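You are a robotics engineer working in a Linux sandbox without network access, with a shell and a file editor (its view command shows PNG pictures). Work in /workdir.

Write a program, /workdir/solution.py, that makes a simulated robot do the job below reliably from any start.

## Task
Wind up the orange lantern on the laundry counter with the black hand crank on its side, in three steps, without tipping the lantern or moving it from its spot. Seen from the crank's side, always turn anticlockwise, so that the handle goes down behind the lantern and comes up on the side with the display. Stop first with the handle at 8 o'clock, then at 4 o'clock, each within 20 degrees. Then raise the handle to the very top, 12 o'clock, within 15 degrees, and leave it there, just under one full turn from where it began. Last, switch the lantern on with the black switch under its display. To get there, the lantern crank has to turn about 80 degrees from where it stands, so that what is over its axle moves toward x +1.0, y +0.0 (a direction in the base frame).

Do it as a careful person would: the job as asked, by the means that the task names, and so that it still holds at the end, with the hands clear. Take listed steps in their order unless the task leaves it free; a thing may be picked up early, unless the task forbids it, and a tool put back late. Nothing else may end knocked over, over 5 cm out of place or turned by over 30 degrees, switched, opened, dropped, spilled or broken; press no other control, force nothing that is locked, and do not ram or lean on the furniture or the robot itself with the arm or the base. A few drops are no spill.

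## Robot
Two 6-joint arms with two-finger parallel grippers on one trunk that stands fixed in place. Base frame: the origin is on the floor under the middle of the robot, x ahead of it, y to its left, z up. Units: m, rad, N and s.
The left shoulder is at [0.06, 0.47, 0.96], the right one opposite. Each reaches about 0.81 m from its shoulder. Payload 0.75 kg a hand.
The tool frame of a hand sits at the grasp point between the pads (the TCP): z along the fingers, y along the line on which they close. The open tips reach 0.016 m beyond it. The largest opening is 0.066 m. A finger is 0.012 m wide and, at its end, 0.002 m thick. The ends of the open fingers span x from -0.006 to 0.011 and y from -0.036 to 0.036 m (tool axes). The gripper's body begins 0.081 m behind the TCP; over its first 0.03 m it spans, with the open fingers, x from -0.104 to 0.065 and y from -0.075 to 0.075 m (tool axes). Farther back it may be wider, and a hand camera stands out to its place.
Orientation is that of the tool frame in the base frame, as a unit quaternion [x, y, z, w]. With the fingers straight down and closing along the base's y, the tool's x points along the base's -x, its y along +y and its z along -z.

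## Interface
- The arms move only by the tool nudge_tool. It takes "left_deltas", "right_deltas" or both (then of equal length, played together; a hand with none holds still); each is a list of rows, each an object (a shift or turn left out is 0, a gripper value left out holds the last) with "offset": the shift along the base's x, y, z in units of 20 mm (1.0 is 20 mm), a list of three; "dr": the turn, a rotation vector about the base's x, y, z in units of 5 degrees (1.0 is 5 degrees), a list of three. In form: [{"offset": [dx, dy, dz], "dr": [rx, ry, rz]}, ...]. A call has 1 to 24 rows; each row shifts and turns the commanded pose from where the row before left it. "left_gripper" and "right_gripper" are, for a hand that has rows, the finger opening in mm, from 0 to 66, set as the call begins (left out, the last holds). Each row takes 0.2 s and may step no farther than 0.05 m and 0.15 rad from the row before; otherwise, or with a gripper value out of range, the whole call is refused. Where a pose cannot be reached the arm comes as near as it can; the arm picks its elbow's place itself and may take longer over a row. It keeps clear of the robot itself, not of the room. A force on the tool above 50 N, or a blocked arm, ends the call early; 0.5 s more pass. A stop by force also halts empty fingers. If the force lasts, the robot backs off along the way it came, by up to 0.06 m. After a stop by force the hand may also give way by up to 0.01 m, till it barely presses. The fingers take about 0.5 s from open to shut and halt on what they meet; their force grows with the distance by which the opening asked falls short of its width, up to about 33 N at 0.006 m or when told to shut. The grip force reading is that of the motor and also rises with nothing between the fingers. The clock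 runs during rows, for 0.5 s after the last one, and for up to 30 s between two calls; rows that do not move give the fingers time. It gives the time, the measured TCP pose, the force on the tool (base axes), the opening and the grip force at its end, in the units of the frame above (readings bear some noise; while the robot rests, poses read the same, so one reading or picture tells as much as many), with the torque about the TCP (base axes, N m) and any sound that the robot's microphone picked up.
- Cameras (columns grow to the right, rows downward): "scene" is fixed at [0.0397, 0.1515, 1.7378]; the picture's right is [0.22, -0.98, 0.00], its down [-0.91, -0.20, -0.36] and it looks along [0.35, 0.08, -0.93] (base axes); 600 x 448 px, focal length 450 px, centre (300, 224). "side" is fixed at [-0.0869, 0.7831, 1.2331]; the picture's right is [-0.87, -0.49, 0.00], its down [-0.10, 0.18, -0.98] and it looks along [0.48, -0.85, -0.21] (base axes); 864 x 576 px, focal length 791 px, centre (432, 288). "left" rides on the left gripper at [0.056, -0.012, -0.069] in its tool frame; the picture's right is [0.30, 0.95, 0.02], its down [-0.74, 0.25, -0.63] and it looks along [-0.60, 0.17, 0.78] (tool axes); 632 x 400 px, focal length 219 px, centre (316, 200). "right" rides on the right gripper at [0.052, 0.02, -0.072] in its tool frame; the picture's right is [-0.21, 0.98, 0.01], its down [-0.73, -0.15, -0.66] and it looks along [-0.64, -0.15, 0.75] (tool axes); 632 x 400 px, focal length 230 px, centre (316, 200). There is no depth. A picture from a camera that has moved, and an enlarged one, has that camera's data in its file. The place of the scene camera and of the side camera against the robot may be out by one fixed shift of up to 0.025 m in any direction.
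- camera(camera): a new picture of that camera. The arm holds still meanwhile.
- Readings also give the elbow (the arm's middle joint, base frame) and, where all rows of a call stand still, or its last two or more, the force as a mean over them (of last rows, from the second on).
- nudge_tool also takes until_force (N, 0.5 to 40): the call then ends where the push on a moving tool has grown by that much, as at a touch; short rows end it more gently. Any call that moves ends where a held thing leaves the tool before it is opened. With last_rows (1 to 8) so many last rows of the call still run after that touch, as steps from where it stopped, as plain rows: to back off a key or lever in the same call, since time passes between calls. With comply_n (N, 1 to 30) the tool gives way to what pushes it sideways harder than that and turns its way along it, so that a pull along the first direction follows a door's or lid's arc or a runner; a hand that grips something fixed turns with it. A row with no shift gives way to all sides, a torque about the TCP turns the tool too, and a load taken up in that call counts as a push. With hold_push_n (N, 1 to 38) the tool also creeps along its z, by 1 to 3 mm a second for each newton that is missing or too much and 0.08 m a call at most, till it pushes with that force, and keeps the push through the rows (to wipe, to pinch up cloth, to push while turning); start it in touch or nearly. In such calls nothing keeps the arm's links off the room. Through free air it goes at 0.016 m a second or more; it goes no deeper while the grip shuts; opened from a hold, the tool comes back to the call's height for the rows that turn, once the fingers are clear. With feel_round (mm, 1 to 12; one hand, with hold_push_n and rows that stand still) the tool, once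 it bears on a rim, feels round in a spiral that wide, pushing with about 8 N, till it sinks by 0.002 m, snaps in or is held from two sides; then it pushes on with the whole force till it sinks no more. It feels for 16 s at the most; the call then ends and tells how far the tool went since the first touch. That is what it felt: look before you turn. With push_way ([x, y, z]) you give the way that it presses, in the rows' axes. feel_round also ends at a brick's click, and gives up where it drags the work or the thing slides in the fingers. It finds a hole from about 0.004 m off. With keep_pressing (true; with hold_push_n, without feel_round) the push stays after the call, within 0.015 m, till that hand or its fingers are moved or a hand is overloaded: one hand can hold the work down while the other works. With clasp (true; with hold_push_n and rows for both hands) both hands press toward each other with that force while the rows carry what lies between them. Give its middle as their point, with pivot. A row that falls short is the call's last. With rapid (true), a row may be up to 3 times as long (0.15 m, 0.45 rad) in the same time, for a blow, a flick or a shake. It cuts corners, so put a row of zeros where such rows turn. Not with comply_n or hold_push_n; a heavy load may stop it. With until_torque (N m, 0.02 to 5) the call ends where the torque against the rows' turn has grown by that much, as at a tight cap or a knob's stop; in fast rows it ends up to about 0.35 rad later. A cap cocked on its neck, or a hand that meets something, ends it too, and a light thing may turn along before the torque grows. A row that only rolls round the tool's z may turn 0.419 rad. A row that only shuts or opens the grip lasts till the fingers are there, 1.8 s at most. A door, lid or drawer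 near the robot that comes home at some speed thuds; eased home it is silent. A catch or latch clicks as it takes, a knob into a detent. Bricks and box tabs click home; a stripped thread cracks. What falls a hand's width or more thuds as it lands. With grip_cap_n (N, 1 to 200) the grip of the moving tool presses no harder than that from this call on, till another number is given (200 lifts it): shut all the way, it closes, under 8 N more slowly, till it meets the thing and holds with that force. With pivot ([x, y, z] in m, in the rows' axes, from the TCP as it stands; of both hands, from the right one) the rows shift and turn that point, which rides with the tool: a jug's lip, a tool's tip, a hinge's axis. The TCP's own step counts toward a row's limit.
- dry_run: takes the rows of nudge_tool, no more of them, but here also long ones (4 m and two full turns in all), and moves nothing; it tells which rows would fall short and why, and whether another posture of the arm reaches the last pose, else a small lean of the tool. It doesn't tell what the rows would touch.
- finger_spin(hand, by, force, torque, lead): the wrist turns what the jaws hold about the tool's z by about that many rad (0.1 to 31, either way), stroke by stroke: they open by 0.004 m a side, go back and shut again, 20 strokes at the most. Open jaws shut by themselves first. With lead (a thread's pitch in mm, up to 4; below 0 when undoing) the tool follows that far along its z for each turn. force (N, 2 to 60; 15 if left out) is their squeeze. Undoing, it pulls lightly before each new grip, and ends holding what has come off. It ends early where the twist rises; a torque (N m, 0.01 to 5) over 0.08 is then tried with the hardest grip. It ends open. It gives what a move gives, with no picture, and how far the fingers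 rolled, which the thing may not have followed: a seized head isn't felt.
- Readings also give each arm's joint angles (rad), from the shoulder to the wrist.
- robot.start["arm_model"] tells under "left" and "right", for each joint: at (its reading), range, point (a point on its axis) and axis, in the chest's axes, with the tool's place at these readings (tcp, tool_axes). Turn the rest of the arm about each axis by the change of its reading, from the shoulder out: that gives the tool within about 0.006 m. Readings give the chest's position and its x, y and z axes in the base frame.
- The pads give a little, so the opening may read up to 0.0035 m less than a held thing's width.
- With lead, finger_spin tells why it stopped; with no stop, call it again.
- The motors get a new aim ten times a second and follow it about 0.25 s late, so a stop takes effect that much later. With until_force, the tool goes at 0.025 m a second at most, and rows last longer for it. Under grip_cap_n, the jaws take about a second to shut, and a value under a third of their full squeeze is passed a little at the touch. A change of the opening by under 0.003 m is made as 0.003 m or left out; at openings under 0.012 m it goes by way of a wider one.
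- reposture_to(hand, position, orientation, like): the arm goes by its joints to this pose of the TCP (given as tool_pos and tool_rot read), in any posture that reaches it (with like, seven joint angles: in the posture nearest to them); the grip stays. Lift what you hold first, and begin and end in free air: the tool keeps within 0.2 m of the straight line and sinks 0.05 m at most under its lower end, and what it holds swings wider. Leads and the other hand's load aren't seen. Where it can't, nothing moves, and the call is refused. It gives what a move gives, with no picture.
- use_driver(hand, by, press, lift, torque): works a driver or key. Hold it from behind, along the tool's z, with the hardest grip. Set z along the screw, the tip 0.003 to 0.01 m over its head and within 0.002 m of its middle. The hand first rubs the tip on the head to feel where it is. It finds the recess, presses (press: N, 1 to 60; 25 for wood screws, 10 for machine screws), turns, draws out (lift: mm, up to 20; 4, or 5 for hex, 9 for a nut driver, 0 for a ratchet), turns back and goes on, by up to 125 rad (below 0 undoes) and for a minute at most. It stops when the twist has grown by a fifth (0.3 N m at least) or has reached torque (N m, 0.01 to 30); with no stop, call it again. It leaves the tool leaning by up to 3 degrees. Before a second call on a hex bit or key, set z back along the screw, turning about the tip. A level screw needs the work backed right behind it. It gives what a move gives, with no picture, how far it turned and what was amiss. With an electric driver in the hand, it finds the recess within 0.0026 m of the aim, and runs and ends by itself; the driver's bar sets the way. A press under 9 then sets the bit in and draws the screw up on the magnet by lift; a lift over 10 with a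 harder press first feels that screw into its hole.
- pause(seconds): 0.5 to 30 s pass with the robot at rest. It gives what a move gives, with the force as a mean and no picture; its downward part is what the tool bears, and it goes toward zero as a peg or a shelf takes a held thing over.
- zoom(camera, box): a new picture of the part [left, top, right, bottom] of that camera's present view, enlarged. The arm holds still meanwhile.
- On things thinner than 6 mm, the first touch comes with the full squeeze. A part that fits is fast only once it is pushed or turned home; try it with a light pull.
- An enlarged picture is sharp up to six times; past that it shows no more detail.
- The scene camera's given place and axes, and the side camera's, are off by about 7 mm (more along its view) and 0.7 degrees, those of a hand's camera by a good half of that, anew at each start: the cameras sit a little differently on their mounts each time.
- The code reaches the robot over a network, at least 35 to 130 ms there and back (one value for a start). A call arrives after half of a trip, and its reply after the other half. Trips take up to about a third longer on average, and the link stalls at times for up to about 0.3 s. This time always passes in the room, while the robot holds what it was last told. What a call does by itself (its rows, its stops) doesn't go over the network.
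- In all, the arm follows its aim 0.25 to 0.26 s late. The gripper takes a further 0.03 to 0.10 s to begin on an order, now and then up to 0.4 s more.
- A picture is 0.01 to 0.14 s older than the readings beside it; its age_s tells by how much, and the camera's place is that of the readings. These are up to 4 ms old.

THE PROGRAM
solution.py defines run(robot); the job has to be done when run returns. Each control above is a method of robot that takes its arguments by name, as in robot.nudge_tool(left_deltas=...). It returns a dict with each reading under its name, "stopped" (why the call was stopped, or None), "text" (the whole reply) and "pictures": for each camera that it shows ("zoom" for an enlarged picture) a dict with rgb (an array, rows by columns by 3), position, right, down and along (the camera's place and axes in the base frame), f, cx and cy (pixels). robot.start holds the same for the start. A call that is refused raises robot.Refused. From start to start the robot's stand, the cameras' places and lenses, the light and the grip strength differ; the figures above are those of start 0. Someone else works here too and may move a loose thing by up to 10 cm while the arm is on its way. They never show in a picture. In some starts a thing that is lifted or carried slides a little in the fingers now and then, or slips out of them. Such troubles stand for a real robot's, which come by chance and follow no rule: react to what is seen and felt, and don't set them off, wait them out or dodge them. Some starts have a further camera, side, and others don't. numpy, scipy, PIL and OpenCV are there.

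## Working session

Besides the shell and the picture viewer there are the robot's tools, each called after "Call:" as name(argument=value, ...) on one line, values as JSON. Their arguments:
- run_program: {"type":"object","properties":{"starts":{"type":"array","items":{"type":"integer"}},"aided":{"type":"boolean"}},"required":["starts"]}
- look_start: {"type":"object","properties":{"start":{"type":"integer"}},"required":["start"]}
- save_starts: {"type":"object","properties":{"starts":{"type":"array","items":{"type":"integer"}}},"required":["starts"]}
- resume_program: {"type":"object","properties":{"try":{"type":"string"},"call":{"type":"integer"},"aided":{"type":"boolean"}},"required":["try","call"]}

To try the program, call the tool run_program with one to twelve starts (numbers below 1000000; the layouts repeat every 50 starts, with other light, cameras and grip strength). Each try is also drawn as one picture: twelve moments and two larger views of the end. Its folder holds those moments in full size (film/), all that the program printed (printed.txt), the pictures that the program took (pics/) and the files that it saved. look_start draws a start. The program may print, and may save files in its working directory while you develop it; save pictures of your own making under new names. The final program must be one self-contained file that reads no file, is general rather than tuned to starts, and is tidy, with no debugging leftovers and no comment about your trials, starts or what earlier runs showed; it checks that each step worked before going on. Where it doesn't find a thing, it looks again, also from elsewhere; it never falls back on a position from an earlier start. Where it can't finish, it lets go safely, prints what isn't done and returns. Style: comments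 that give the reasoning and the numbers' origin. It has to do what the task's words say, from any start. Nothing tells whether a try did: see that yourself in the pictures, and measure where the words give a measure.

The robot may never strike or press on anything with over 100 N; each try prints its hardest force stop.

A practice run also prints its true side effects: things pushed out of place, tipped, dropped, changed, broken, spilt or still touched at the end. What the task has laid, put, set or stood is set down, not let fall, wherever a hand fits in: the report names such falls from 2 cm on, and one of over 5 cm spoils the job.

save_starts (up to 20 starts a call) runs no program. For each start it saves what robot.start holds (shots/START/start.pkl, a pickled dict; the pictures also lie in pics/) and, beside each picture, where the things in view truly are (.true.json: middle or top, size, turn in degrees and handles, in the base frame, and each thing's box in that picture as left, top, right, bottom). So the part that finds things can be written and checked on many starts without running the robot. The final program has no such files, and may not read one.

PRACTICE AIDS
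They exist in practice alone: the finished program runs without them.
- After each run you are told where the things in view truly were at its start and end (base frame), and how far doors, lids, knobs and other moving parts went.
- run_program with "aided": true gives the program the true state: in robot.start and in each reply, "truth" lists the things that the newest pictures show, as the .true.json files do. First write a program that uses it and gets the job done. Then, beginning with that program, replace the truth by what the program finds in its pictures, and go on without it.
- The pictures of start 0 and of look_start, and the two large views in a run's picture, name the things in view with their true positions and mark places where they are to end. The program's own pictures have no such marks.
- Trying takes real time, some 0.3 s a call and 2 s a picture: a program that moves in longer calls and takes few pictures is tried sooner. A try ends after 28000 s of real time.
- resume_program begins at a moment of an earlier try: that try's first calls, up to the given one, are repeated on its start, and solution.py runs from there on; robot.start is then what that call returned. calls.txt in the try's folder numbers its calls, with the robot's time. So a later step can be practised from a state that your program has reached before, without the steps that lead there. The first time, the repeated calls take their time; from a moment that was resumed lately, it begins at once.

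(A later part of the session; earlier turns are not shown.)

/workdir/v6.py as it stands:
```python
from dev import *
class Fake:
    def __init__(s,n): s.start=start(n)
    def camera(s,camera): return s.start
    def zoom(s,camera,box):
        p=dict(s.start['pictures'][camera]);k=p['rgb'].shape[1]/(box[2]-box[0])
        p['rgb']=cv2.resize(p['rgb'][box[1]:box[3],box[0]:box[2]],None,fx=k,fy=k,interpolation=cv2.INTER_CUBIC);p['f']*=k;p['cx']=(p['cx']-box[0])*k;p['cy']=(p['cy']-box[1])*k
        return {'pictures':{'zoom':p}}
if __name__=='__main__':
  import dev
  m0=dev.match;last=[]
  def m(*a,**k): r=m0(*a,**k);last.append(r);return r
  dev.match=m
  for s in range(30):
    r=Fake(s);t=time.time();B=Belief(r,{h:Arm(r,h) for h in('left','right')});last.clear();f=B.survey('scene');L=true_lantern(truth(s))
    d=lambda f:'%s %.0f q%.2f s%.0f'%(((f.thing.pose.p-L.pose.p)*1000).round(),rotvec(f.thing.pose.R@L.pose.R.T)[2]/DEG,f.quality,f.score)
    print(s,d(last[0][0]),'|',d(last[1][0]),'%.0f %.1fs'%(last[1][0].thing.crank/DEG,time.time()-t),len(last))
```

```bash
cd /workdir && cat t.sh f1.py f2.py f3.py room.py e3.py show.py; ls runs; cat runs/016*/trace.txt | head -60
```

```text
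#!/bin/sh
# compact stroke trace
python - "$@" <<'P'
import sys,re,glob
L=open(glob.glob(f'runs/{sys.argv[1]}/trace.txt')[0]).read().split('\n')
for i,l in enumerate(L):
    if l.startswith(('STROKE','NOTE','#')): print(l[:200])
    elif 'aimed' in l:
        p=L[i-1];print(re.sub(' +',' ',l.replace('aimed ','').replace('turned','t').replace('rolled','ro').replace('push','P')+' '+p[p.find('F ['):].replace('sw -10.0 ','').replace('crank','c')))
P
from dev import *
np.set_printoptions(precision=2,floatmode='fixed')
run=sys.argv[1];s=int(run.split('start')[1]);st=start(s)
C=Chain(st,'left',toolpose(st,'left'))
def jac(q):
    F=C.frames(q);W=np.array([f.R@a for f,a in zip(F,C.AXES)]);return np.vstack([np.cross(W,F[-1].p-np.array([f.p for f in F[:6]])).T,W.T])
L=[e for e in pickle.load(open(f'runs/{run}/log.pkl','rb')) if 'o' in e and e['hand']=='left'];q0=np.zeros(6)
for e in L:
    o=e['o'];q=C.angles(toolpose(o,'left'));tau=jac(q).T@np.r_[o['left_contact_force'],o['left_ft_torque']];d=C.angles(Pose(*e['cmd']))-q
    if float(sys.argv[2])<o['time_s']<float(sys.argv[3]): print('%5.1f'%o['time_s'],'G' if o['left_opening']<.03 else ' ',' '.join('%4.0f'%x for x in(q-q0)*1000),'| tau',' '.join('%5.2f'%x for x in -tau),'| aim',' '.join('%4.0f'%x for x in d*1000),e['way'])
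    q0=q
from dev import *
np.set_printoptions(precision=2,floatmode='fixed')
st=start(3);C=Chain(st,'left',toolpose(st,'left'))
def jac(q):
    F=C.frames(q);W=np.array([f.R@a for f,a in zip(F,C.AXES)]);return np.vstack([np.cross(W,F[-1].p-np.array([f.p for f in F[:6]])).T,W.T])
D=[]
for run in ('014_start3','016_start3'):
  L=[e for e in pickle.load(open(f'runs/{run}/log.pkl','rb')) if 'o' in e and e['hand']=='left'];q0=np.zeros(6)
  for e in L:
    o=e['o'];q=C.angles(toolpose(o,'left'));D.append(dict(run=run,t=o['time_s'],q=q,dq=q-q0,s=2*e['way']-1,F=np.array(o['left_contact_force']),T=np.array(o['left_ft_torque']),d=C.angles(Pose(*e['cmd']))-q,free=o['left_opening']>.03,A=np.linalg.inv(jac(q)).T,qq=np.array(o['left_joint angles'])[[0,1,3,4,5,6]]));q0=q
S=[d for d in D if d['free'] and (d['dq'][:3]*d['s'][:3]>.015).all()]
M=np.vstack([-d['A'][:3]*d['s'] for d in S]);y=np.hstack([d['F'] for d in S]);f=np.linalg.lstsq(M,y)[0];print(len(S),f,(M@f-y).std())
for d in S: print(d['t'],d['s'],d['F'],d['F']+d['A'][:3]@(f*d['s']),d['T'],-d['A'][3:]@(f*d['s']),(d['q']-d['qq'])*1000)
for d in D:
    if not d['free'] and abs(d['dq']).max()>.06: print(d['run'][:3],d['t'],'on handle',(-(d['F']+d['A'][:3]@(f*d['s']))).round(0),-d['T'])
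from dev import *
np.set_printoptions(precision=1,floatmode='fixed')
def data(run,h):
    st=start(int(run.split('start')[1]));C=Chain(st,h,toolpose(st,h));D=[];q0=C.angles(toolpose(st,h))
    for e in pickle.load(open(f'runs/{run}/log.pkl','rb')):
        if 'o' in e and e['hand']==h:
            o=e['o'];q=C.angles(toolpose(o,h));F=C.frames(q);W=np.array([f.R@a for f,a in zip(F,C.AXES)]);J=np.vstack([np.cross(W,F[-1].p-np.array([f.p for f in F[:6]])).T,W.T])
            V=np.array([F[1].R[:,2],F[2].R[:,2],F[6].R[:,2],F[6].R[:,0],F[1].R[:,0]])
            D.append(dict(t=o['time_s'],q=q,dq=q-q0,s=2*e['way']-1,F=np.array(o[h+'_contact_force']),T=np.array(o[h+'_ft_torque']),d=C.angles(Pose(*e['cmd']))-q,A=np.linalg.inv(J).T,G=W@np.cross(V,-UP).T,el=o[h+'_elbow'],fr=F));q0=q
    return D
if __name__=='__main__':
 for h in('left','right'):
  for run in('017_start3','017_start1','017_start19'):
    D=data(run,h);print(run,h)
    for j in range(6):
        S=[d for d in D if d['dq'][j]*d['s'][j]>.03];cols=[[],[0,1,2],[1,2],[2,3],[2,3],[3]][j]
        M=np.array([np.r_[1,d['s'][j],d['G'][j,cols]] for d in S]);y=np.array([d['d'][j] for d in S])*1000;x=np.linalg.lstsq(M,y)[0];print('  ',j+1,len(S),x,'res %.1f'%(M@x-y).std())
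    S=[d for d in D if (d['dq'][:3]*d['s'][:3]>.03).all()];M=np.vstack([-d['A'][:3]*d['s'] for d in S]);y=np.hstack([d['F'] for d in S]);f=np.linalg.lstsq(M,y)[0];print('   fric',len(S),f*10,(M@f-y).std())
from util import *
def pts(th):
    o={}
    for n in('tea towel','hand towel'):
        if n in th:
            for i,c in enumerate(th[n]['own_corners']): o[n,i]=c
    if 'shoe dryer button' in th: o['b']=th['shoe dryer button']['centre']
    if 'canvas shoe' in th: o['s']=th['canvas shoe']['centre']
    return o
P0=pts(truth(0))
def room(s):
    P=pts(truth(s));k=[k for k in P if k in P0]
    A=np.array([P0[i] for i in k]);B=np.array([P[i] for i in k]);a=A-A.mean(0);b=B-B.mean(0)
    ang=np.arctan2((a[:,0]*b[:,1]-a[:,1]*b[:,0]).sum(),(a[:,:2]*b[:,:2]).sum())
    if len(k)<3: ang=np.radians(truth(s)['canvas shoe']['yaw']-4)
    R=Rot.from_rotvec([0,0,ang]).as_matrix();t=B.mean(0)-R@A.mean(0)
    return R,t,np.abs(A@R.T+t-B).max()
def tri(obs):
    A=np.zeros((3,3));b=np.zeros(3);L=[]
    for s,c,u,v in obs:
        p=start(s)['pictures'][c];R,t,_=room(s)
        d=p['along']+p['right']*(u-p['cx'])/p['f']+p['down']*(v-p['cy'])/p['f'];d=R.T@d/np.linalg.norm(d);o=R.T@(p['position']-t)
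        M=np.eye(3)-np.outer(d,d);A+=M;b+=M@o;L.append((M,o))
    X=np.linalg.solve(A,b);return X,[round(float(np.linalg.norm(M@(X-o))),3) for M,o in L]
if __name__=='__main__':
    top=tri([(17,'side',686,135),(24,'side',631,90),(15,'side',178,159),(9,'side',816,69)])
    mid=tri([(17,'side',714,492),(24,'side',670,380),(10,'side',211,239),(8,'side',266,222)])
    cor=tri([(17,'scene',302,170),(25,'scene',297,191),(0,'scene',283,255),(0,'side',360,505),(8,'side',420,412)])
    print(top,mid,cor)
    y0=np.arctan2(0.12,0.99);R0=Rot.from_rotvec([0,0,y0]).as_matrix()
    print('rack in counter frame',R0.T@(top[0]-cor[0]),R0.T@(mid[0]-cor[0]),[R0.T@(np.array(c)-cor[0]) for c in truth(0)['tea towel']['own_corners']])
    for s in range(30):
        R,t,e=room(s);c=R@cor[0]+t;Rr=R@R0;L=truth(s)['wind-up lantern'];T=R@top[0]+t
        print(s,round(e,3),'yaw %.1f'%np.degrees(np.arctan2(Rr[1,0],Rr[0,0])),'corner',c.round(3),'lantern',(Rr.T@(L['centre']-c))[:2].round(3),L['yaw'],'rack',T.round(3),'az %.0f'%np.degrees(np.arctan2(T[1]-.47,T[0]-.06)),'lant az %.0f'%np.degrees(np.arctan2(L['centre'][1]-.47,L['centre'][0]-.06)),(T-L['centre'])[:2].round(3))

def hold(self):
    rng=np.random.default_rng(1)
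    for arm,n in ((self.worker,45),(self.holder,22)):
        home=arm.pose()
        for i in range(n):
            while 1:
                if arm.hand=='left':
                    self.lantern.crank=rng.uniform(0,6.28);g=Stroke(rng.uniform(30,60)*DEG,rng.uniform(-80,50)*DEG).pose(self.lantern).backed(0.05).shifted(rng.uniform(0,.05)*UP);self.lantern.crank=.7
                else: g=self.plan.on_cap(arm,rng.uniform(20,60)*DEG).backed(rng.uniform(0,.12)).shifted(0.04*UP+rng.normal(size=3)*.015)
                if self.plan.leeway(arm,g)>.004 and self.plan.clearance(arm,g,WIDE)>.02 and abs(arm.chain.angles(g)-arm.chain.angles(arm.pose())).max()<2.5: break
            try: self.go(arm,g,0.02)
            except Trouble as t: print(t)
        self.go(arm,home,.02)
    raise Trouble('x')
Job.hold=hold
from util import *
import sys
log=[e for e in pickle.load(open(glob.glob(f'runs/{sys.argv[1]}/log.pkl')[0],'rb')) if 'pic' in e];ims=[]
for i in map(int,sys.argv[2:]):
    e=log[i];im=e['pic']['rgb'];im=(255*np.clip(im/np.percentile(im.max(2),95),0,1)**.7).astype(np.uint8).copy()
    for p,w in zip(e['px'],e['w']): cv2.circle(im,tuple((p*16).astype(int)),12,(0,255,0) if w>0.4 else (0,120,255) if w>0.1 else (255,0,0),-1,cv2.LINE_AA,4)
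    cv2.putText(im,str(i),(5,25),0,0.8,(255,0,255),2);ims.append(im)
tile(ims,min(3,len(ims)),'pics/a.png',1600)
003_start10
003_start3
003_start9
004_start1
005_start1
006_start1
006_start6
007_start1
008_start1
009_start1
009_start18
010_start1
011_start1
012_start1
013_start1
013_start3
014_start3
015_start3
016_start3
017_start1
017_start19
017_start3
   pic 0 q0.79 n62 [ 8.  96.4  5.7] [-0.  -0.  -0.7  0. ] crank 40.0 sup 0.00 0 || crank 40.0 sw -10.0 d[0 0] yaw +0 tilt 0
   pic 1 q0.73 n511 [ 2.8 -0.  -4.6] [ 0.  -0.2  0.1  0.8] crank 40.8 sup 0.81 73 || crank 40.0 sw -10.0 d[0 0] yaw +0 tilt 0
  5.8 l 18  err [2.1 4.1 2.2] [-0.6  0.1  0.4] F [14 -8  8] w 0.066 || crank 40.0 sw -10.0 d[0 0] yaw +0 tilt 0
   pic 2 q0.72 n337 [ -8.9 -16.3  -9.5] [ 1.4  0.2 -1.3 -0.9] crank 39.9 sup 0.76 59 || crank 40.0 sw -10.0 d[0 0] yaw +0 tilt 0
 10.9 r 17  err [ 0.   1.8 -3.2] [0.4 0.8 0.6] F [14 21 11] w 0.066 || crank 40.0 sw -10.0 d[0 0] yaw +0 tilt 0
   pic 3 q0.70 n345 [-1.5 -7.8 -6.4] [-2.4 -1.   1.9  0. ] crank 40.0 sup 0.00 0 || crank 40.0 sw -10.0 d[0 0] yaw +0 tilt 0
 14.4 r 10  err [-1.4  1.1  4.1] [ 0.5 -0.   0.4] F [-16 -21 -12] w 0.066 || crank 40.0 sw -10.0 d[0 0] yaw +0 tilt 0
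   pic 4 q0.76 n93 [-0.7 -1.9  0.7] [-0.   0.2 -0.1  0. ] crank 40.0 sup 0.00 0 || crank 40.0 sw -10.0 d[0 0] yaw +0 tilt 0
 17.6 r 11  err [ 1.4 -0.8 -0.4] [ 0.  -0.5  0.1] F [-15 -21  -8] w 0.066 || crank 40.0 sw -10.0 d[0 0] yaw +0 tilt 0
   pic 5 q0.80 n125 [-0.5  0.2  0.2] [ 0.   0.2 -0.  -0. ] crank 40.0 sup 0.00 0 || crank 40.0 sw -10.0 d[0 0] yaw +0 tilt 0
 19.4 r 4  err [ 0.3 -0.9 -4.4] [-0.6  0.2  0.3] F [4 6 9] w 0.066 || crank 40.0 sw -10.0 d[0 0] yaw +0 tilt 0
 20.4 r 2  err [ 0.7  0.  -0. ] [ 0.   0.1 -0.3] F [-18 -26 -14] w 0.066 || crank 40.0 sw -10.0 d[0 0] yaw +0 tilt 0
 21.2 r 1  err [1.1 0.8 0.8] [ 0.  -0.3  0.2] F [17 23 14] w 0.066 || crank 40.0 sw -10.0 d[0 0] yaw +0 tilt 0
 22.8 r 5  err [0.9 0.7 0.8] [ 0.2 -0.4  0.2] F [ 8 10 22] w 0.066 || crank 40.0 sw -10.0 d[0 0] yaw +0 tilt 0
 24.2 r 4  err [0.9 1.  0.7] [ 0.2 -0.4  0.2] F [ 7  8 37] w 0.066 || crank 40.0 sw -10.0 d[0 0] yaw +0 tilt 0
NOTE stopped in row 3 (right hand): the force on the tool passed its limit at 50 N (the readings are from after the stop); the commanded pose is now the measured one {'stopped in row 3 (right hand)': 'the force on the tool passed its limit at 50 N (the readings are from after the stop); the commanded pose is now the measured one'}
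 25.3 r 3  err [1.7 1.3 0.7] [ 0.5 -0.5  0.2] F [ 6 10  7] w 0.066 || crank 40.0 sw -10.0 d[0 0] yaw +0 tilt 0
 26.7 l 3 {'left_gripper': 40.0} err [4.8 5.6 5.9] [-2.2 -0.2  2. ] F [ 1 -1  0] w 0.04 || crank 40.0 sw -10.0 d[0 0] yaw +0 tilt 0
STROKE 38/38:80 e10
 35.9 l 25  err [-2.2 -1.1 -7.9] [ 2.1  1.3 -0.5] F [ 2 -1  6] w 0.04 || crank 40.0 sw -10.0 d[0 0] yaw +0 tilt 0
   pic 6 q0.65 n449 [-1.6 -2.5  1. ] [-0.2  0.3 -0.9 -0.4] crank 39.6 sup 0.61 89 || crank 40.0 sw -10.0 d[0 0] yaw +0 tilt 0
 38.1 l 4  err [5.7 0.9 6.7] [-0.1 -1.1  0.5] F [-14   6   0] w 0.04 || crank 40.0 sw -10.0 d[0 0] yaw +0 tilt 0
 39.3 l 3  err [ 0.2  0.1 -1. ] [-0.1  0.   0.1] F [-3  0  4] w 0.04 || crank 40.0 sw -10.0 d[0 0] yaw +0 tilt 0
 40.7 l 4  err [0.3 2.1 0.9] [ 0.   0.4 -0. ] F [-14   8   1] w 0.04 || crank 40.0 sw -10.0 d[0 0] yaw +0 tilt 0
   pic 7 q0.67 n471 [-0.1 -0.2  0. ] [ 0.1  0.1 -0.3 -0.1] crank 39.5 sup 0.61 97 || crank 40.0 sw -10.0 d[0 0] yaw +0 tilt 0
 42.4 l 2  err [ 0.2 -0.5  0.2] [-0.2  0.1  0.1] F [-13   8   1] w 0.04 || crank 40.0 sw -10.0 d[0 0] yaw +0 tilt 0
 44.0 l 4 {'left_gripper': 0} err [ 0.5 -0.4  0. ] [-0.2 -0.1  0. ] F [-14   8   0] w 0.0164 || crank 40.0 sw -10.0 d[0 0] yaw +0 tilt 0
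 45.4 l 4  err [ 1.  -4.   3.3] [-1.4  0.1  0.2] F [-17   7  10] w 0.0159 || crank 41.0 sw -10.0 d[ 2 -3] yaw -3 tilt 0
      aimed 10.0 turned 7.9 rolled 10.6 push 7.0 est 43.9 r 48.2 a 71.6 [ 1.8 -1.9  0.1]
 46.6 l 3  err [ 2.7 -4.3  4.7] [-1.9 -1.  -0.2] F [-15   8  11] w 0.0155 || crank 46.3 sw -10.0 d[ 3 -3] yaw -4 tilt 0
      aimed 17.9 turned 15.1 rolled 20.0 push 7.8 est 51.1 r 50.1 a 71.3 [ 2.2 -2.2  0.4]
 47.9 l 3  err [ 4.1 -4.9  3.8] [-2.6 -0.6  0.1] F [-14   7  11] w 0.0155 || crank 56.0 sw -10.0 d[ 3 -3] yaw -4 tilt 0
      aimed 25.1 turned 23.4 rolled 30.0 push 9.0 est 59.4 r 50.7 a 70.8 [ 2.2 -2.2  0.4]
 49.1 l 3  err [ 4.9 -5.6  2.9] [-3.  -0.3  0.2] F [-14   6  12] w 0.0153 || crank 66.1 sw -10.0 d[ 2 -3] yaw -4 tilt 0
      aimed 33.4 turned 32.1 rolled 40.1 push 9.7 est 68.1 r 50.9 a 70.0 [ 1.9 -2.2  0.2]
 50.3 l 3  err [ 5.  -6.3  2.2] [-3.5  0.1  0.1] F [-14   7  11] w 0.0153 || crank 75.6 sw -10.0 d[ 1 -4] yaw -4 tilt 0
      aimed 42.1 turned 40.7 rolled 50.6 push 10.2 est 76.7 r 50.6 a 69.3 [ 1.5 -2.   0.2]
 51.5 l 3  err [ 4.8 -7.   2.5] [-4.2  0.3  0.5] F [-13   6  12] w 0.0152 || crank 83.5 sw -10.0 d[ 1 -4] yaw -5 tilt 0
      aimed 50.7 turned 48.0 rolled 61.3 push 10.7 est 84.0 r 50.2 a 68.6 [ 1.3 -1.8  0.2]
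 52.7 l 3  err [ 4.9 -7.   3. ] [-4.5  0.6  0.4] F [-16   8  14] w 0.0147 || crank 89.6 sw -10.0 d[ 1 -4] yaw -5 tilt 0
      aimed 58.0 turned 54.2 rolled 72.3 push 11.8 est 90.2 r 50.0 a 68.6 [ 1.3 -1.8  0.2]
 53.9 l 3  err [ 4.3 -7.1  0.2] [-4.6  0.7  0.8] F [-17   7  14] w 0.0146 || crank 99.4 sw -10.0 d[ 0 -4] yaw -5 tilt 0
      aimed 64.2 turned 63.1 rolled 83.4 push 13.3 est 99.1 r 49.5 a 68.5 [ 1.2 -1.7  0.1]
 55.1 l 3  err [ 4.1 -7.1  0.1] [-4.7  0.9  1.2] F [-18   6  14] w 0.0144 || crank 108.6 sw -10.0 d[ 0 -4] yaw -5 tilt 0
      aimed 73.1 turned 71.4 rolled 94.7 push 13.8 est 107.4 r 49.1 a 68.5 [ 1.1 -1.6  0.1]
 56.5 l 4  err [  5.6 -13.    0.4] [-7.8  1.   1.3] F [-21   9   0] w 0.0144 || crank 108.7 sw -10.0 d[-2 -6] yaw -8 tilt 1
 57.9 l 3 {'left_gripper': 40.0} err [  7.2 -14.6   4.2] [-9.3  0.5  1.6] F [-24   8   2] w 0.0404 || crank 108.7 sw -10.0 d[-1 -7] yaw -9 tilt 0
 59.2 l 3  err [ 4.2 -9.2  4.8] [-4.7 -0.7  0.8] F [-22   5   3] w 0.0404 || crank 108.7 sw -10.0 d[-1 -7] yaw -9 tilt 0
   pic 8 q0.70 n418 [-0.7 -6.2  0. ] [ 0.2 -0.1 -9.1  1.8] crank 109.3 sup 0.53 129 || crank 108.7 sw -10.0 d[-1 -7] yaw -9 tilt 0
STROKE 46/-10:11 e11
 63.8 l 12  err [ -1.1  -0.4 -20.4] [ 1.1  1.9 -1.7] F [ 30 -11   0] w 0.0404 || crank 108.7 sw -10.0 d[-2 -7] yaw -9 tilt 0
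   pic 9 q0.71 n281 [-1.4 -0.5  0.4] [ 0.1  0.1 -0.3 -0.2] crank 109.0 sup 0.59 62 || crank 108.7 sw -10.0 d[-2 -7] yaw -9 tilt 0
 65.7 l 3  err [ 0.3  0.8 -0. ] [ 0.4 -0.4 -0.1] F [21 -8 -2] w 0.0404 || crank 108.7 sw -10.0 d[-2 -7] yaw -9 tilt 0
 67.5 l 6  err [0.6 1.8 2.5] [-0.1 -0.2  0. ] F [ 6 -2  6] w 0.0404 || crank 108.7 sw -10.0 d[-2 -7] yaw -9 tilt 0
   pic 10 q0.66 n328 [-0.5 -0.3  0. ] [ 0.1  0.1 -0.3 -0.2] crank 108.9 sup 0.55 78 || crank 108.7 sw -10.0 d[-2 -7] yaw -9 tilt 0
 69.1 l 2  err [ 0.6 -0.5 -0.8] [-0.2 -0.1  0.1] F [-8  4  3] w 0.0404 || crank 108.7 sw -10.0 d[-2 -7] yaw -9 tilt 0
 70.7 l 4 {'left_gripper': 0} err [ 1.1 -0.7 -0.7] [-0.2 -0.4  0.2] F [0 1 2] w 0.0156 || crank 108.7 sw -10.0 d[-1 -7] yaw -9 tilt 0
 72.5 l 6  err [0.5 0.2 0.1] [-0.7  1.2  0.6] F [-23  12  14] w 0.0155 || crank 117.8 sw -10.0 d[-1 -7] yaw -9 tilt 0
      aimed 10.0 turned 9.6 rolled 11.6 push 14.4 est 115.0 r 46.7 a 75.7 [ 0.8 -1.4  0.2]
 73.7 l 3  err [ 1.3 -0.3  1.1] [-0.8  1.5  1.1] F [-24  13  15] w 0.0152 || crank 120.0 sw -10.0 d[-1 -8] yaw -10 tilt 0
```

View /workdir/runs/014_start3/film.png

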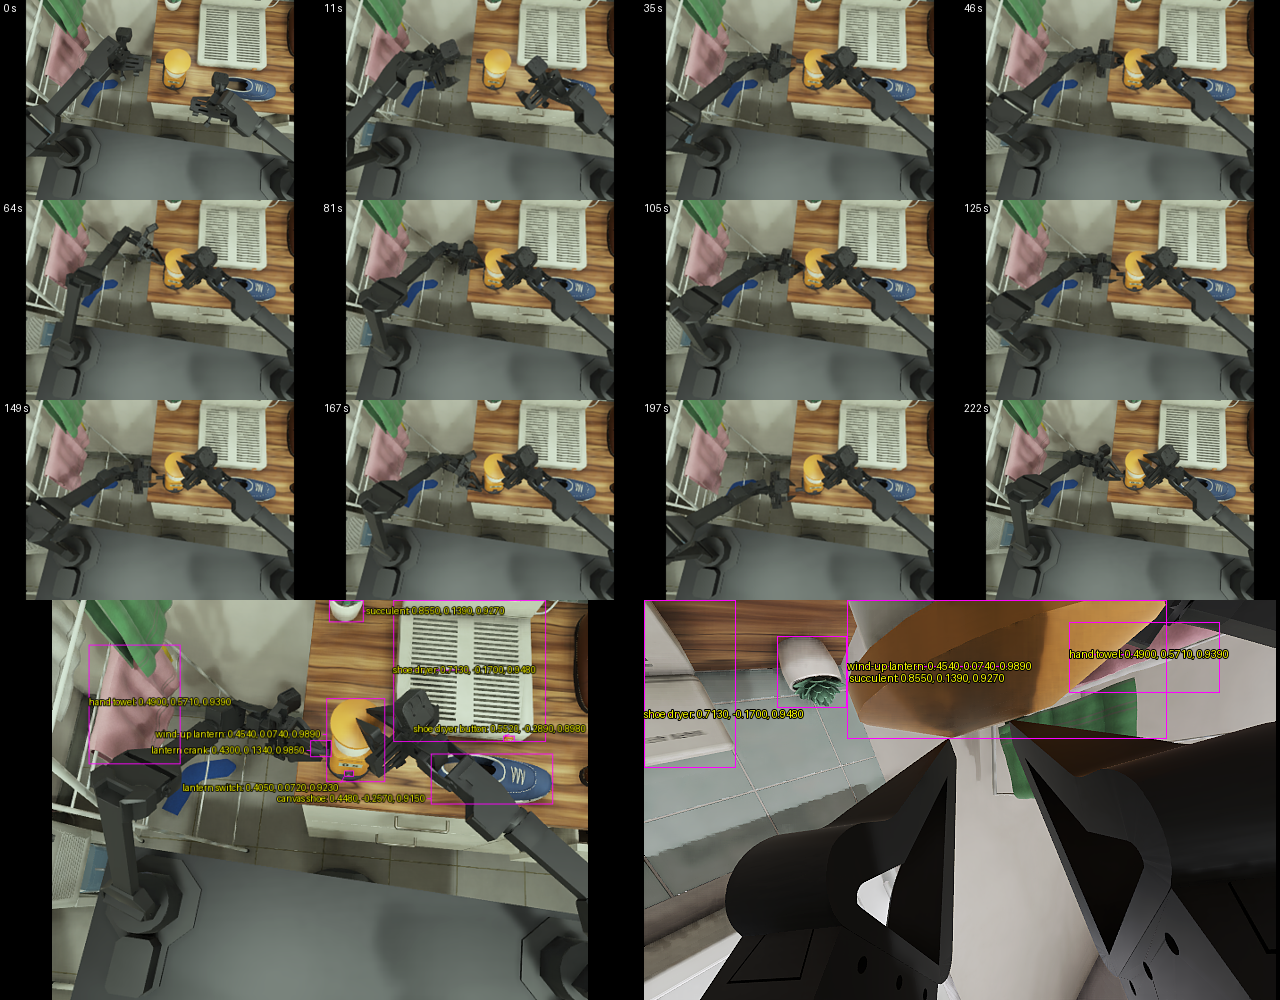

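```bash
cd /workdir && ./t.sh 014_start3; cat dev.py util.py p1.py pp.sh
```

```text
STROKE 38/38:80 e10
 10.0 t 8.6 ro 10.2 P 7.0 est 44.7 r 46.8 a 74.1 [ 0.8 0.1 -0.5] F [-18 9 10] w 0.016 || c 45.3 d[ 1 -1] yaw -1 tilt 0
 18.6 t 17.8 ro 20.5 P 7.6 est 54.0 r 47.2 a 74.1 [ 0.8 0.1 -0.5] F [-17 10 10] w 0.016 || c 54.8 d[ 1 -1] yaw -1 tilt 0
 27.8 t 28.0 ro 31.0 P 7.9 est 64.1 r 48.3 a 73.7 [ 0.8 0.1 -0.5] F [-18 9 9] w 0.016 || c 65.1 d[ 2 -1] yaw -1 tilt 0
 38.0 t 37.1 ro 41.3 P 7.8 est 73.2 r 48.6 a 73.9 [ 0.8 0.1 -0.5] F [-17 9 9] w 0.016 || c 74.7 d[ 2 -1] yaw -1 tilt 0
 47.1 t 45.4 ro 51.9 P 8.2 est 81.5 r 48.8 a 73.8 [ 0.8 0.1 -0.5] F [-18 11 11] w 0.0159 || c 82.9 d[ 2 -1] yaw -1 tilt 0
 55.4 t 52.6 ro 62.3 P 8.8 est 88.7 r 49.1 a 73.3 [ 0.8 0.1 -0.5] F [-20 10 12] w 0.0155 || c 89.6 d[ 2 -1] yaw -2 tilt 0
 62.6 t 60.8 ro 73.2 P 10.0 est 96.9 r 49.2 a 73.5 [ 0.8 0. -0.5] F [-21 10 13] w 0.0155 || c 98.7 d[ 2 -1] yaw -2 tilt 0
 70.8 t 70.1 ro 84.5 P 10.7 est 106.2 r 48.9 a 73.4 [ 0.8 0. -0.5] F [-21 11 15] w 0.0153 || c 108.5 d[ 2 -1] yaw -2 tilt 0
 80.1 t 77.0 ro 95.6 P 11.0 est 113.1 r 48.7 a 73.5 [ 0.8 0. -0.5] F [-21 11 17] w 0.015 || c 115.1 d[ 2 -1] yaw -2 tilt 0
STROKE 38/26:42 e10
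 10.0 t 8.5 ro 10.8 P 12.2 est 120.3 r 46.5 a 76.2 [ 0.7 -0.1 -0.5] F [-17 5 18] w 0.0164 || c 123.6 d[ 3 -3] yaw -3 tilt 0
 18.5 t 14.9 ro 22.0 P 12.8 est 126.7 r 46.8 a 76.5 [ 0.7 -0.1 -0.5] F [-17 8 19] w 0.0159 || c 128.9 d[ 3 -3] yaw -3 tilt 0
 24.9 t 19.9 ro 33.3 P 14.2 est 131.7 r 47.5 a 76.7 [ 0.7 -0.1 -0.5] F [-16 8 22] w 0.0153 || c 132.4 d[ 3 -3] yaw -3 tilt 0
 29.9 t 26.2 ro 44.7 P 16.2 est 138.0 r 47.7 a 76.7 [ 0.7 -0.2 -0.5] F [-18 10 24] w 0.015 || c 137.8 d[ 3 -3] yaw -3 tilt 0
 36.2 t 32.1 ro 55.9 P 17.7 est 144.0 r 47.7 a 76.5 [ 0.7 -0.2 -0.5] F [-17 11 28] w 0.0146 || c 142.6 d[ 3 -3] yaw -3 tilt 0
 42.1 t 37.8 ro 67.4 P 18.0 est 149.6 r 47.6 a 76.6 [ 0.7 -0.2 -0.5] F [-17 10 28] w 0.014 || c 146.8 d[ 3 -3] yaw -3 tilt 0
STROKE 38/34:47 e5
 10.0 t 7.2 ro 10.9 P 18.0 est 150.8 r 45.7 a 77.4 [ 0.6 -0.3 -0.5] F [-14 6 28] w 0.0163 || c 154.3 d[ 3 -3] yaw -4 tilt 0
 17.2 t 12.6 ro 22.9 P 18.0 est 156.1 r 46.7 a 77.7 [ 0.6 -0.3 -0.5] F [-11 4 25] w 0.0161 || c 159.2 d[ 3 -3] yaw -4 tilt 0
 22.6 t 16.9 ro 34.6 P 18.0 est 160.5 r 47.4 a 77.4 [ 0.6 -0.3 -0.4] F [-6 4 18] w 0.0153 || c 160.7 d[ 3 -3] yaw -3 tilt 0
 26.9 t 22.4 ro 46.4 P 18.0 est 165.9 r 48.2 a 76.8 [ 0.5 -0.4 -0.4] F [-7 4 12] w 0.0146 || c 161.6 d[ 1 -4] yaw -2 tilt 0
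 32.4 t 30.5 ro 58.2 P 18.0 est 174.0 r 48.5 a 75.9 [ 0.4 -0.4 -0.3] F [-12 6 5] w 0.014 || c 161.8 d[-2 -4] yaw +0 tilt 0
 40.5 t 39.4 ro 69.1 P 18.0 est 182.9 r 49.3 a 75.2 [ 0. -0.6 -0.2] F [-16 6 0] w 0.014 || c 161.9 d[-5 -5] yaw +2 tilt 0
STROKE 38/14:57 e7
 10.0 t 7.3 ro 10.9 P 18.0 est 173.2 r 45.1 a 75.7 [ 1.1 -2.2 -0.5] F [-8 4 5] w 0.0168 || c 166.0 d[-9 -5] yaw +7 tilt 0
 17.3 t 14.9 ro 22.0 P 18.0 est 180.8 r 46.6 a 76.8 [-1.2 -0.6 -0.6] F [-10 5 0] w 0.0164 || c 166.9 d[-12 -4] yaw +8 tilt 0
 24.9 t 19.9 ro 32.8 P 18.0 est 185.9 r 48.8 a 77.4 [-2.6 0.1 -0.7] F [-10 5 0] w 0.0159 || c 168.7 d[-13 -3] yaw +9 tilt 0
 29.9 t 23.5 ro 43.7 P 18.0 est 189.5 r 50.6 a 77.7 [-2.9 0.3 -0.5] F [-15 7 -3] w 0.0153 || c 170.0 d[-14 -3] yaw +9 tilt 0
 33.5 t 27.3 ro 54.8 P 18.0 est 193.2 r 52.1 a 77.8 [-3. 0.2 -0.4] F [-13 6 -2] w 0.0148 || c 170.1 d[-14 -3] yaw +9 tilt 0
STROKE 38/14:59 e7
 10.0 t 10.5 ro 11.3 P 18.0 est 178.7 r 46.9 a 76.7 [-5.1 1.3 -0.5] F [-5 2 1] w 0.0156 || c 170.4 d[-16 -4] yaw +14 tilt 0
 20.5 t 20.1 ro 22.5 P 17.8 est 188.2 r 48.9 a 76.4 [-5.4 1.5 -0.4] F [-8 2 0] w 0.0155 || c 178.5 d[-17 -4] yaw +15 tilt 0
 30.1 t 30.3 ro 33.4 P 18.0 est 198.4 r 50.0 a 76.9 [-5. 1.4 0. ] F [-11 3 -2] w 0.0155 || c 188.2 d[-17 -3] yaw +15 tilt 1
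 40.3 t 41.8 ro 43.8 P 17.9 est 210.0 r 51.6 a 77.3 [-0.1 -2.1 0.2] F [-16 5 -12] w 0.0155 || c 197.5 d[-18 -3] yaw +15 tilt 2
 51.8 t 51.6 ro 54.0 P 17.3 est 219.8 r 50.9 a 76.4 [ 1.8 -3.8 1.6] F [-17 5 -13] w 0.0155 || c 206.4 d[-16 -4] yaw +14 tilt 3
 61.6 t 61.2 ro 63.9 P 17.3 est 229.3 r 51.2 a 75.4 [ 3.2 -4.6 2.5] F [-19 5 -13] w 0.0155 || c 215.5 d[-15 -5] yaw +14 tilt 4
STROKE 38/-18:24 e10
 10.0 t 13.5 ro 11.0 P 17.5 est 225.6 r 48.0 a 76.0 [ 0.3 -3.1 -0.5] F [-14 4 -10] w 0.0163 || c 225.3 d[-22 -1] yaw +14 tilt 0
 23.5 t 25.1 ro 21.4 P 16.1 est 237.2 r 48.0 a 76.3 [ 0.7 -3.1 0.2] F [-15 5 -11] w 0.0163 || c 234.9 d[-21 -2] yaw +15 tilt 1
 27.6 t 27.3 ro 23.8 P 15.5 est 239.4 r 47.7 a 76.4 [ 0.7 -3. 0.3] F [-16 4 -11] w 0.0163 || c 237.1 d[-21 -2] yaw +15 tilt 2
STROKE 38/10:118 e10
 10.0 t 13.1 ro 10.8 P 15.6 est 246.8 r 46.2 a 75.6 [ 0.6 -2.8 0.5] F [-16 7 -13] w 0.0159 || c 244.7 d[-24 -1] yaw +16 tilt 2
 23.1 t 25.0 ro 21.3 P 14.3 est 258.7 r 45.6 a 75.5 [ 1.4 -3.5 1.2] F [-15 6 -15] w 0.0159 || c 254.7 d[-22 -1] yaw +15 tilt 3
 35.0 t 35.6 ro 31.5 P 13.6 est 269.3 r 46.0 a 74.9 [ 2. -4. 1.8] F [-18 6 -14] w 0.0159 || c 264.2 d[-21 -1] yaw +15 tilt 3
 45.6 t 45.6 ro 41.2 P 13.3 est 279.3 r 45.2 a 75.8 [ 2.3 -4.2 2. ] F [-20 7 -12] w 0.0159 || c 273.5 d[-20 -1] yaw +15 tilt 4
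 55.6 t 55.2 ro 50.6 P 13.4 est 288.9 r 45.7 a 75.7 [ 2.5 -4.4 2.1] F [-22 8 -9] w 0.0159 || c 282.7 d[-20 0] yaw +14 tilt 4
 65.2 t 64.6 ro 59.8 P 13.5 est 298.3 r 45.5 a 75.3 [ 2.8 -4.4 1.9] F [-23 10 -7] w 0.0159 || c 291.4 d[-19 0] yaw +14 tilt 4
 74.6 t 74.3 ro 68.9 P 13.8 est 308.0 r 44.7 a 74.5 [ 2.9 -4.5 2. ] F [-23 8 -7] w 0.0159 || c 300.3 d[-17 -1] yaw +14 tilt 4
 84.3 t 83.8 ro 78.1 P 13.9 est 317.4 r 42.7 a 73.9 [ 2.9 -4.5 2. ] F [-23 9 -5] w 0.0157 || c 306.8 d[-14 -2] yaw +13 tilt 4
 93.8 t 93.4 ro 88.2 P 14.1 est 327.1 r 39.7 a 73.0 [ 2.5 -4.7 1.1] F [-22 8 -5] w 0.0153 || c 312.6 d[-11 -3] yaw +11 tilt 2
 103.4 t 104.3 ro 98.3 P 14.3 est 338.0 r 36.9 a 73.8 [ 2.5 -5. 0.6] F [-22 8 -2] w 0.0151 || c 316.8 d[-7 -2] yaw +8 tilt 2
 114.3 t 116.3 ro 109.1 P 13.9 est 350.0 r 36.1 a 72.7 [ 3.1 -5.4 -0.5] F [-22 8 0] w 0.0148 || c 322.3 d[-4 -3] yaw +6 tilt 0
 121.3 t 123.5 ro 114.9 P 13.1 est 357.2 r 36.0 a 72.3 [ 4.6 -6.5 -0.7] F [-22 8 3] w 0.0143 || c 322.4 d[-1 -4] yaw +4 tilt 0
from util import *
import time,sys
for f in sorted(glob.glob('src/[a-y]_*.py')): exec(compile(open(f).read(),f,'exec'))
def true_lantern(T):
    if isinstance(T,list): T={t['name']:t for t in T}
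    L=T['wind-up lantern'];return Lantern(Pose([*L['centre'][:2],L['foot_top_z'][0]],rot(UP*DEG*(L['yaw']+90))),T.get('lantern crank',{'now':40})['now']*DEG,T.get('lantern switch',{'now':-10})['now']*DEG)
def toolpose(o,h): return Pose(o[h+'_tool_pos'],Rot.from_quat(o[h+'_tool_rot']).as_matrix())
def draw(fit,k=1.5,gamma=0.7):
    o=fit.outline;im=cv2.resize((255*np.clip(o.view.rgb*0.85,0,1)**gamma).astype(np.uint8),None,fx=k,fy=k)
    for p,w in zip(o.pixels,fit.weight):
        cv2.circle(im,tuple((((p+.5)*k-.5)*16).astype(int)),14,(0,255,0) if w>0.4 else (0,120,255) if w>0.1 else (255,0,0),-1,cv2.LINE_AA,4)
    return im
import json,pickle,glob,numpy as np,cv2
from PIL import Image
from scipy.spatial.transform import Rotation as Rot
np.set_printoptions(precision=4,suppress=True,linewidth=200)
def truth(s):
    th={}
    for f in glob.glob(f'shots/{s}/pics/*.true.json'):
        for t in json.load(open(f))['things']: th[t['name']]=t
    return th
def start(s): return pickle.load(open(f'shots/{s}/start.pkl','rb'))
def loadpic(f):
    p=json.load(open(f[:-4]+'.json'))
    p={k:(np.array(v) if isinstance(v,list) else v) for k,v in p.items()}
    p['rgb']=np.array(Image.open(f).convert('RGB'));return p
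def proj(p,X):
    d=np.array(X)-p['position'];z=d@p['along']
    return np.stack([p['cx']+p['f']*(d@p['right'])/z,p['cy']+p['f']*(d@p['down'])/z],-1)
def tile(ims,n,out,W=2000):
    ims=[Image.fromarray(i) for i in ims]
    w=max(i.size[0] for i in ims);h=max(i.size[1] for i in ims)
    M=Image.new('RGB',(w*n,h*((len(ims)+n-1)//n)))
    for i,im in enumerate(ims): M.paste(im,(i%n*w,i//n*h))
    M.thumbnail((W,W),Image.LANCZOS);M.save(out)
from v6 import *
_r=Planner.route
def route(s,arm,goal,m):
    t=time.time();p=_r(s,arm,goal,m);q=np.array([arm.chain.angles(x) for x in [arm.pose()]+p]);j=abs(np.diff(q,axis=0)).max()
    if j>.4 or time.time()-t>3: out.append('<j%.1f %.0fs>'%(j,time.time()-t))
    return p
Planner.route=route
for s in (map(int,sys.argv[1:]) if sys.argv[1:] else range(30)):
    r=Fake(s);t=time.time();A={h:Arm(r,h) for h in('left','right')};B=Belief(r,A);B.lantern=true_lantern(truth(s));P=Planner(B);out=[s,int(truth(s)['wind-up lantern']['yaw'])];L=A['left']
    try:
        for h in A:
            V=P.viewpoints(A[h]);c=P.clearance(A[h],A[h].pose(),WIDE);p=P.route(A[h],V[0],0.03);A[h].reading=V[0]
            if h=='left': out.append('c%.0f v%d'%(c*1000,len(V)))
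        d=P.holding_dip(A['right']);g=P.on_cap(A['right'],d);P.route(A['right'],g.shifted(0.02*UP).backed(0.03),0.02);A['right'].reading=g;r.start['left_opening']=0.04
        for goal in STOPS:
            while B.lantern.crank<goal-.01:
                k=P.stroke(L,goal);n=len(P.route(L,k.pose(B.lantern).backed(STAND_OFF),0.015))
                L.reading=k.pose(B.lantern,k.span).backed(LET_GO);B.lantern.crank+=k.span;out.append('%.0f/%.0f:%.0fe%.0f'%(k.slant/DEG,k.roll/DEG,k.span/DEG,k.ease*1000)+('' if n<25 else '*%d'%n))
            out.append('|')
        a=P.press(L);g=press_pose(B.lantern,*a,0.04);out.append('sw %.0f %.0f e%.0f'%(a[0]/DEG,a[1]/DEG,1000*P.ease(L,[g,press_pose(B.lantern,*a,0.02)],0)));out.append(len(P.route(L,g,0.015)))
    except (Trouble,IndexError) as e: out.append(e)
    print(*out,'%.0fs'%(time.time()-t))
python p1.py $(seq 0 14) > /tmp/a.txt & python p1.py $(seq 15 29) > /tmp/b.txt; wait; cat /tmp/a.txt /tmp/b.txt | sort -k2,2n
```

```bash
cd /workdir && grep -l comply_n *.py; python f1.py 014_start3 28 110
```

```text
 35.7    109  312  239 -963 -487 1846 | tau  0.41  2.61  2.66  0.65 -0.35 -0.07 | aim   -5    3   18  -41  -37   39 [1 1 1 0 0 1]
 37.7     -1   30  -30  -70  -19   58 | tau  0.84  1.14 -2.64 -0.76 -1.71 -0.10 | aim  -10    5   -1  -27  -31   24 [0 1 0 0 0 1]
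 38.9     -9    3   12    8    2   -8 | tau -0.93  2.45  2.65  0.70  0.35  0.03 | aim  -10    4   11  -20  -26   16 [0 1 1 1 1 0]
 39.9     -0    1   -9   22    4  -22 | tau  1.41  0.02 -3.94 -0.89 -1.33  0.06 | aim  -10    1    1  -36  -26   32 [0 1 0 1 1 0]
 41.3    -34   52  -38  -48  -27   31 | tau  1.33  1.33 -3.22 -0.88 -2.07 -0.10 | aim   -9    6   -2  -31  -30   29 [0 1 0 0 0 1]
 43.0      0   10  -11   10    1   -8 | tau  2.34  0.13 -4.23 -0.92 -1.79  0.02 | aim   -6    5   -2  -28  -27   33 [0 1 0 1 1 1]
 44.6 G   -1   -1    0    1   -4    0 | tau  1.51 -0.02 -3.87 -0.82 -1.69  0.07 | aim   -5    6   -2  -29  -23   32 [0 1 0 1 1 1]
 46.0 G   25   54 -105  177  113 -302 | tau  1.99  6.13 -0.78 -0.13 -2.60 -0.24 | aim   -5   34    2    0  -27  -11 [1 1 0 1 1 0]
 47.3 G   23   64 -105  106  128 -235 | tau  1.25  6.19 -0.64 -0.13 -2.73 -0.27 | aim   -8   33   -1   13  -23  -16 [1 1 0 1 1 0]
 48.5 G   23   82 -121   64  148 -197 | tau  1.69  5.62 -1.09 -0.02 -3.18 -0.21 | aim  -11   24    8   16  -30  -15 [1 1 0 1 1 0]
 50.0 G   17   77 -105   29  130 -171 | tau  1.16  5.52 -0.81  0.02 -3.09 -0.22 | aim  -11   29   -3   19  -16  -16 [1 1 0 1 1 0]
 51.1 G   17   87 -110   -1  138 -157 | tau  0.58  6.07 -0.75 -0.00 -3.69 -0.14 | aim  -13   27   -3   25  -18  -13 [1 1 0 0 1 0]
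 52.5 G   13   86 -106  -19  126 -151 | tau  1.45  6.59 -0.50  0.46 -4.18 -0.14 | aim  -13   33   -9   29  -11  -15 [1 1 0 0 1 0]
 53.7 G   11   94 -109  -36  127 -153 | tau  1.86  6.88 -0.29  0.67 -4.50 -0.14 | aim  -14   30   -5   32  -16  -11 [1 1 0 0 1 0]
 54.9 G    8   87  -86  -55  106 -156 | tau  1.58  7.61  0.16  0.86 -4.93 -0.20 | aim  -13   37  -17   34  -10   -9 [1 1 0 0 1 0]
 56.1 G    7   77  -63  -78   87 -146 | tau  1.77  8.46  0.80  1.33 -5.11 -0.08 | aim  -15   49  -35   42    1  -19 [1 1 0 0 1 0]
 57.5 G    2    1   20  -36  -16   24 | tau -4.44  1.30  2.56  0.69  1.97  0.16 | aim   -7  -11  -16    8  -11    8 [1 1 0 0 1 0]
 59.1      1   -1    3   -0   -9    8 | tau -3.14  0.15  1.89  0.48  2.06  0.07 | aim   -8  -10  -19    8   -2    1 [1 1 0 0 1 0]
 60.3     16    1   -2  -31   -2   21 | tau -0.38  1.86  1.06  0.58 -0.35 -0.01 | aim   -1   11  -26    7   -1   -0 [1 1 0 1 1 0]
 71.0    -64 -582  794   59 -843 1406 | tau -3.30 -1.35  4.03  0.84  2.84 -0.08 | aim  -13  -38   14  -11  -38   12 [0 0 1 1 0 1]
 72.9    -24   20  -42  -18  -49    5 | tau  2.10  0.41 -4.17 -1.22 -2.87 -0.09 | aim  -11   -1    3  -21  -42   19 [0 1 0 0 0 1]
 74.1     -1   -7   19   -5   -8    3 | tau -2.53 -2.21  3.26  0.81  2.66  0.01 | aim   -9  -43   24  -26  -38   24 [0 0 1 0 0 1]
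 76.1    -31   48  -31  -27  -28   14 | tau  1.80  0.51 -4.04 -1.06 -2.70 -0.02 | aim  -10   -2    5  -24  -37   18 [0 1 0 0 0 1]
 78.4 G   -0    2   -1   -2    0   -2 | tau  1.39  0.60 -3.14 -0.84 -2.31 -0.04 | aim  -10   -4    7  -23  -37   20 [0 1 0 0 0 1]
 80.2 G   16   43  -67   88  105 -234 | tau  3.27  9.56  1.74  1.10 -3.42 -0.21 | aim   -5   45    2   29  -29  -23 [1 1 0 1 1 0]
 81.4 G   16   54  -89   77  130 -224 | tau  1.51  9.84  1.63  1.24 -3.35 -0.04 | aim  -10   49    2   39  -24  -16 [1 1 0 1 1 0]
 82.6 G   16   67 -101   41  143 -196 | tau  1.24 10.82  2.28  1.90 -3.59  0.04 | aim  -15   54    1   49  -20  -16 [1 1 0 1 1 0]
 83.8 G   13   74 -100   13  143 -177 | tau  1.07 11.84  2.23  2.08 -4.55 -0.10 | aim  -17   64   -8   57  -14  -20 [1 1 0 1 1 0]
 85.0 G    9   77 -101   -7  138 -169 | tau  0.58 13.54  3.26  2.50 -4.90 -0.19 | aim  -18   72   -9   55  -10  -19 [1 1 0 0 1 0]
 86.2 G    9   80  -92  -36  129 -163 | tau  1.20 13.22  2.94  2.58 -5.22 -0.09 | aim  -21   73  -13   57   -9  -18 [1 1 0 0 1 0]
 87.6 G    4   -6   31  -35  -17   27 | tau -5.56  1.75  4.07  1.14  2.45  0.03 | aim  -10  -17  -16   11  -20   -9 [1 1 0 0 1 0]
 89.0     -1    0   -1    0  -12   -3 | tau -2.58 -0.13  2.05  0.63  1.88 -0.03 | aim   -8  -17  -16   10   -8   -6 [1 1 0 0 1 0]
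 90.2     20    1    5  -22   -6   12 | tau -1.21  0.20  1.15  0.32  0.78  0.04 | aim   -0   -5  -14    6   -7   -0 [1 1 0 1 1 0]
 97.9    -71 -497  734 -282 -765 1448 | tau -2.67 -2.17  2.87  0.66  2.14 -0.07 | aim  -13  -34   14  -38  -33   32 [0 0 1 0 0 1]
 99.8    -19   18  -35  -55  -39   36 | tau  0.75  1.13 -3.11 -1.00 -1.87 -0.09 | aim  -12    5   -7  -38  -34   34 [0 1 0 0 0 1]
101.0     -1   13   10  -11   -7   15 | tau  0.01  2.71  2.76  0.79  0.17 -0.01 | aim  -10    3   11  -28  -29   20 [0 1 1 0 0 1]
102.6    -28   52  -51  -14  -18   -9 | tau  1.50  1.04 -3.46 -1.01 -2.11 -0.03 | aim  -14    5   -7  -32  -32   25 [0 1 0 0 0 1]
104.8 G   -1    2   -5   12   -1  -10 | tau  1.44  0.57 -4.23 -1.02 -2.21  0.10 | aim  -13    4   -2  -44  -31   35 [0 1 0 0 0 1]
107.1 G   15   24  -57  152   82 -296 | tau  1.95 13.99  5.23  1.88 -3.36 -0.14 | aim  -12   72   10   32  -29  -17 [1 1 0 1 1 0]
108.3 G   18   43  -87  138  125 -287 | tau  1.22 12.56  4.95  2.38 -2.60  0.07 | aim  -19   62   15   40  -30   -3 [1 1 0 1 1 0]
109.5 G   16   56  -97   85  140 -237 | tau -0.07  9.11  3.76  2.08 -1.45  0.13 | aim  -22   44    5   48  -12  -12 [1 1 0 1 1 0]
```

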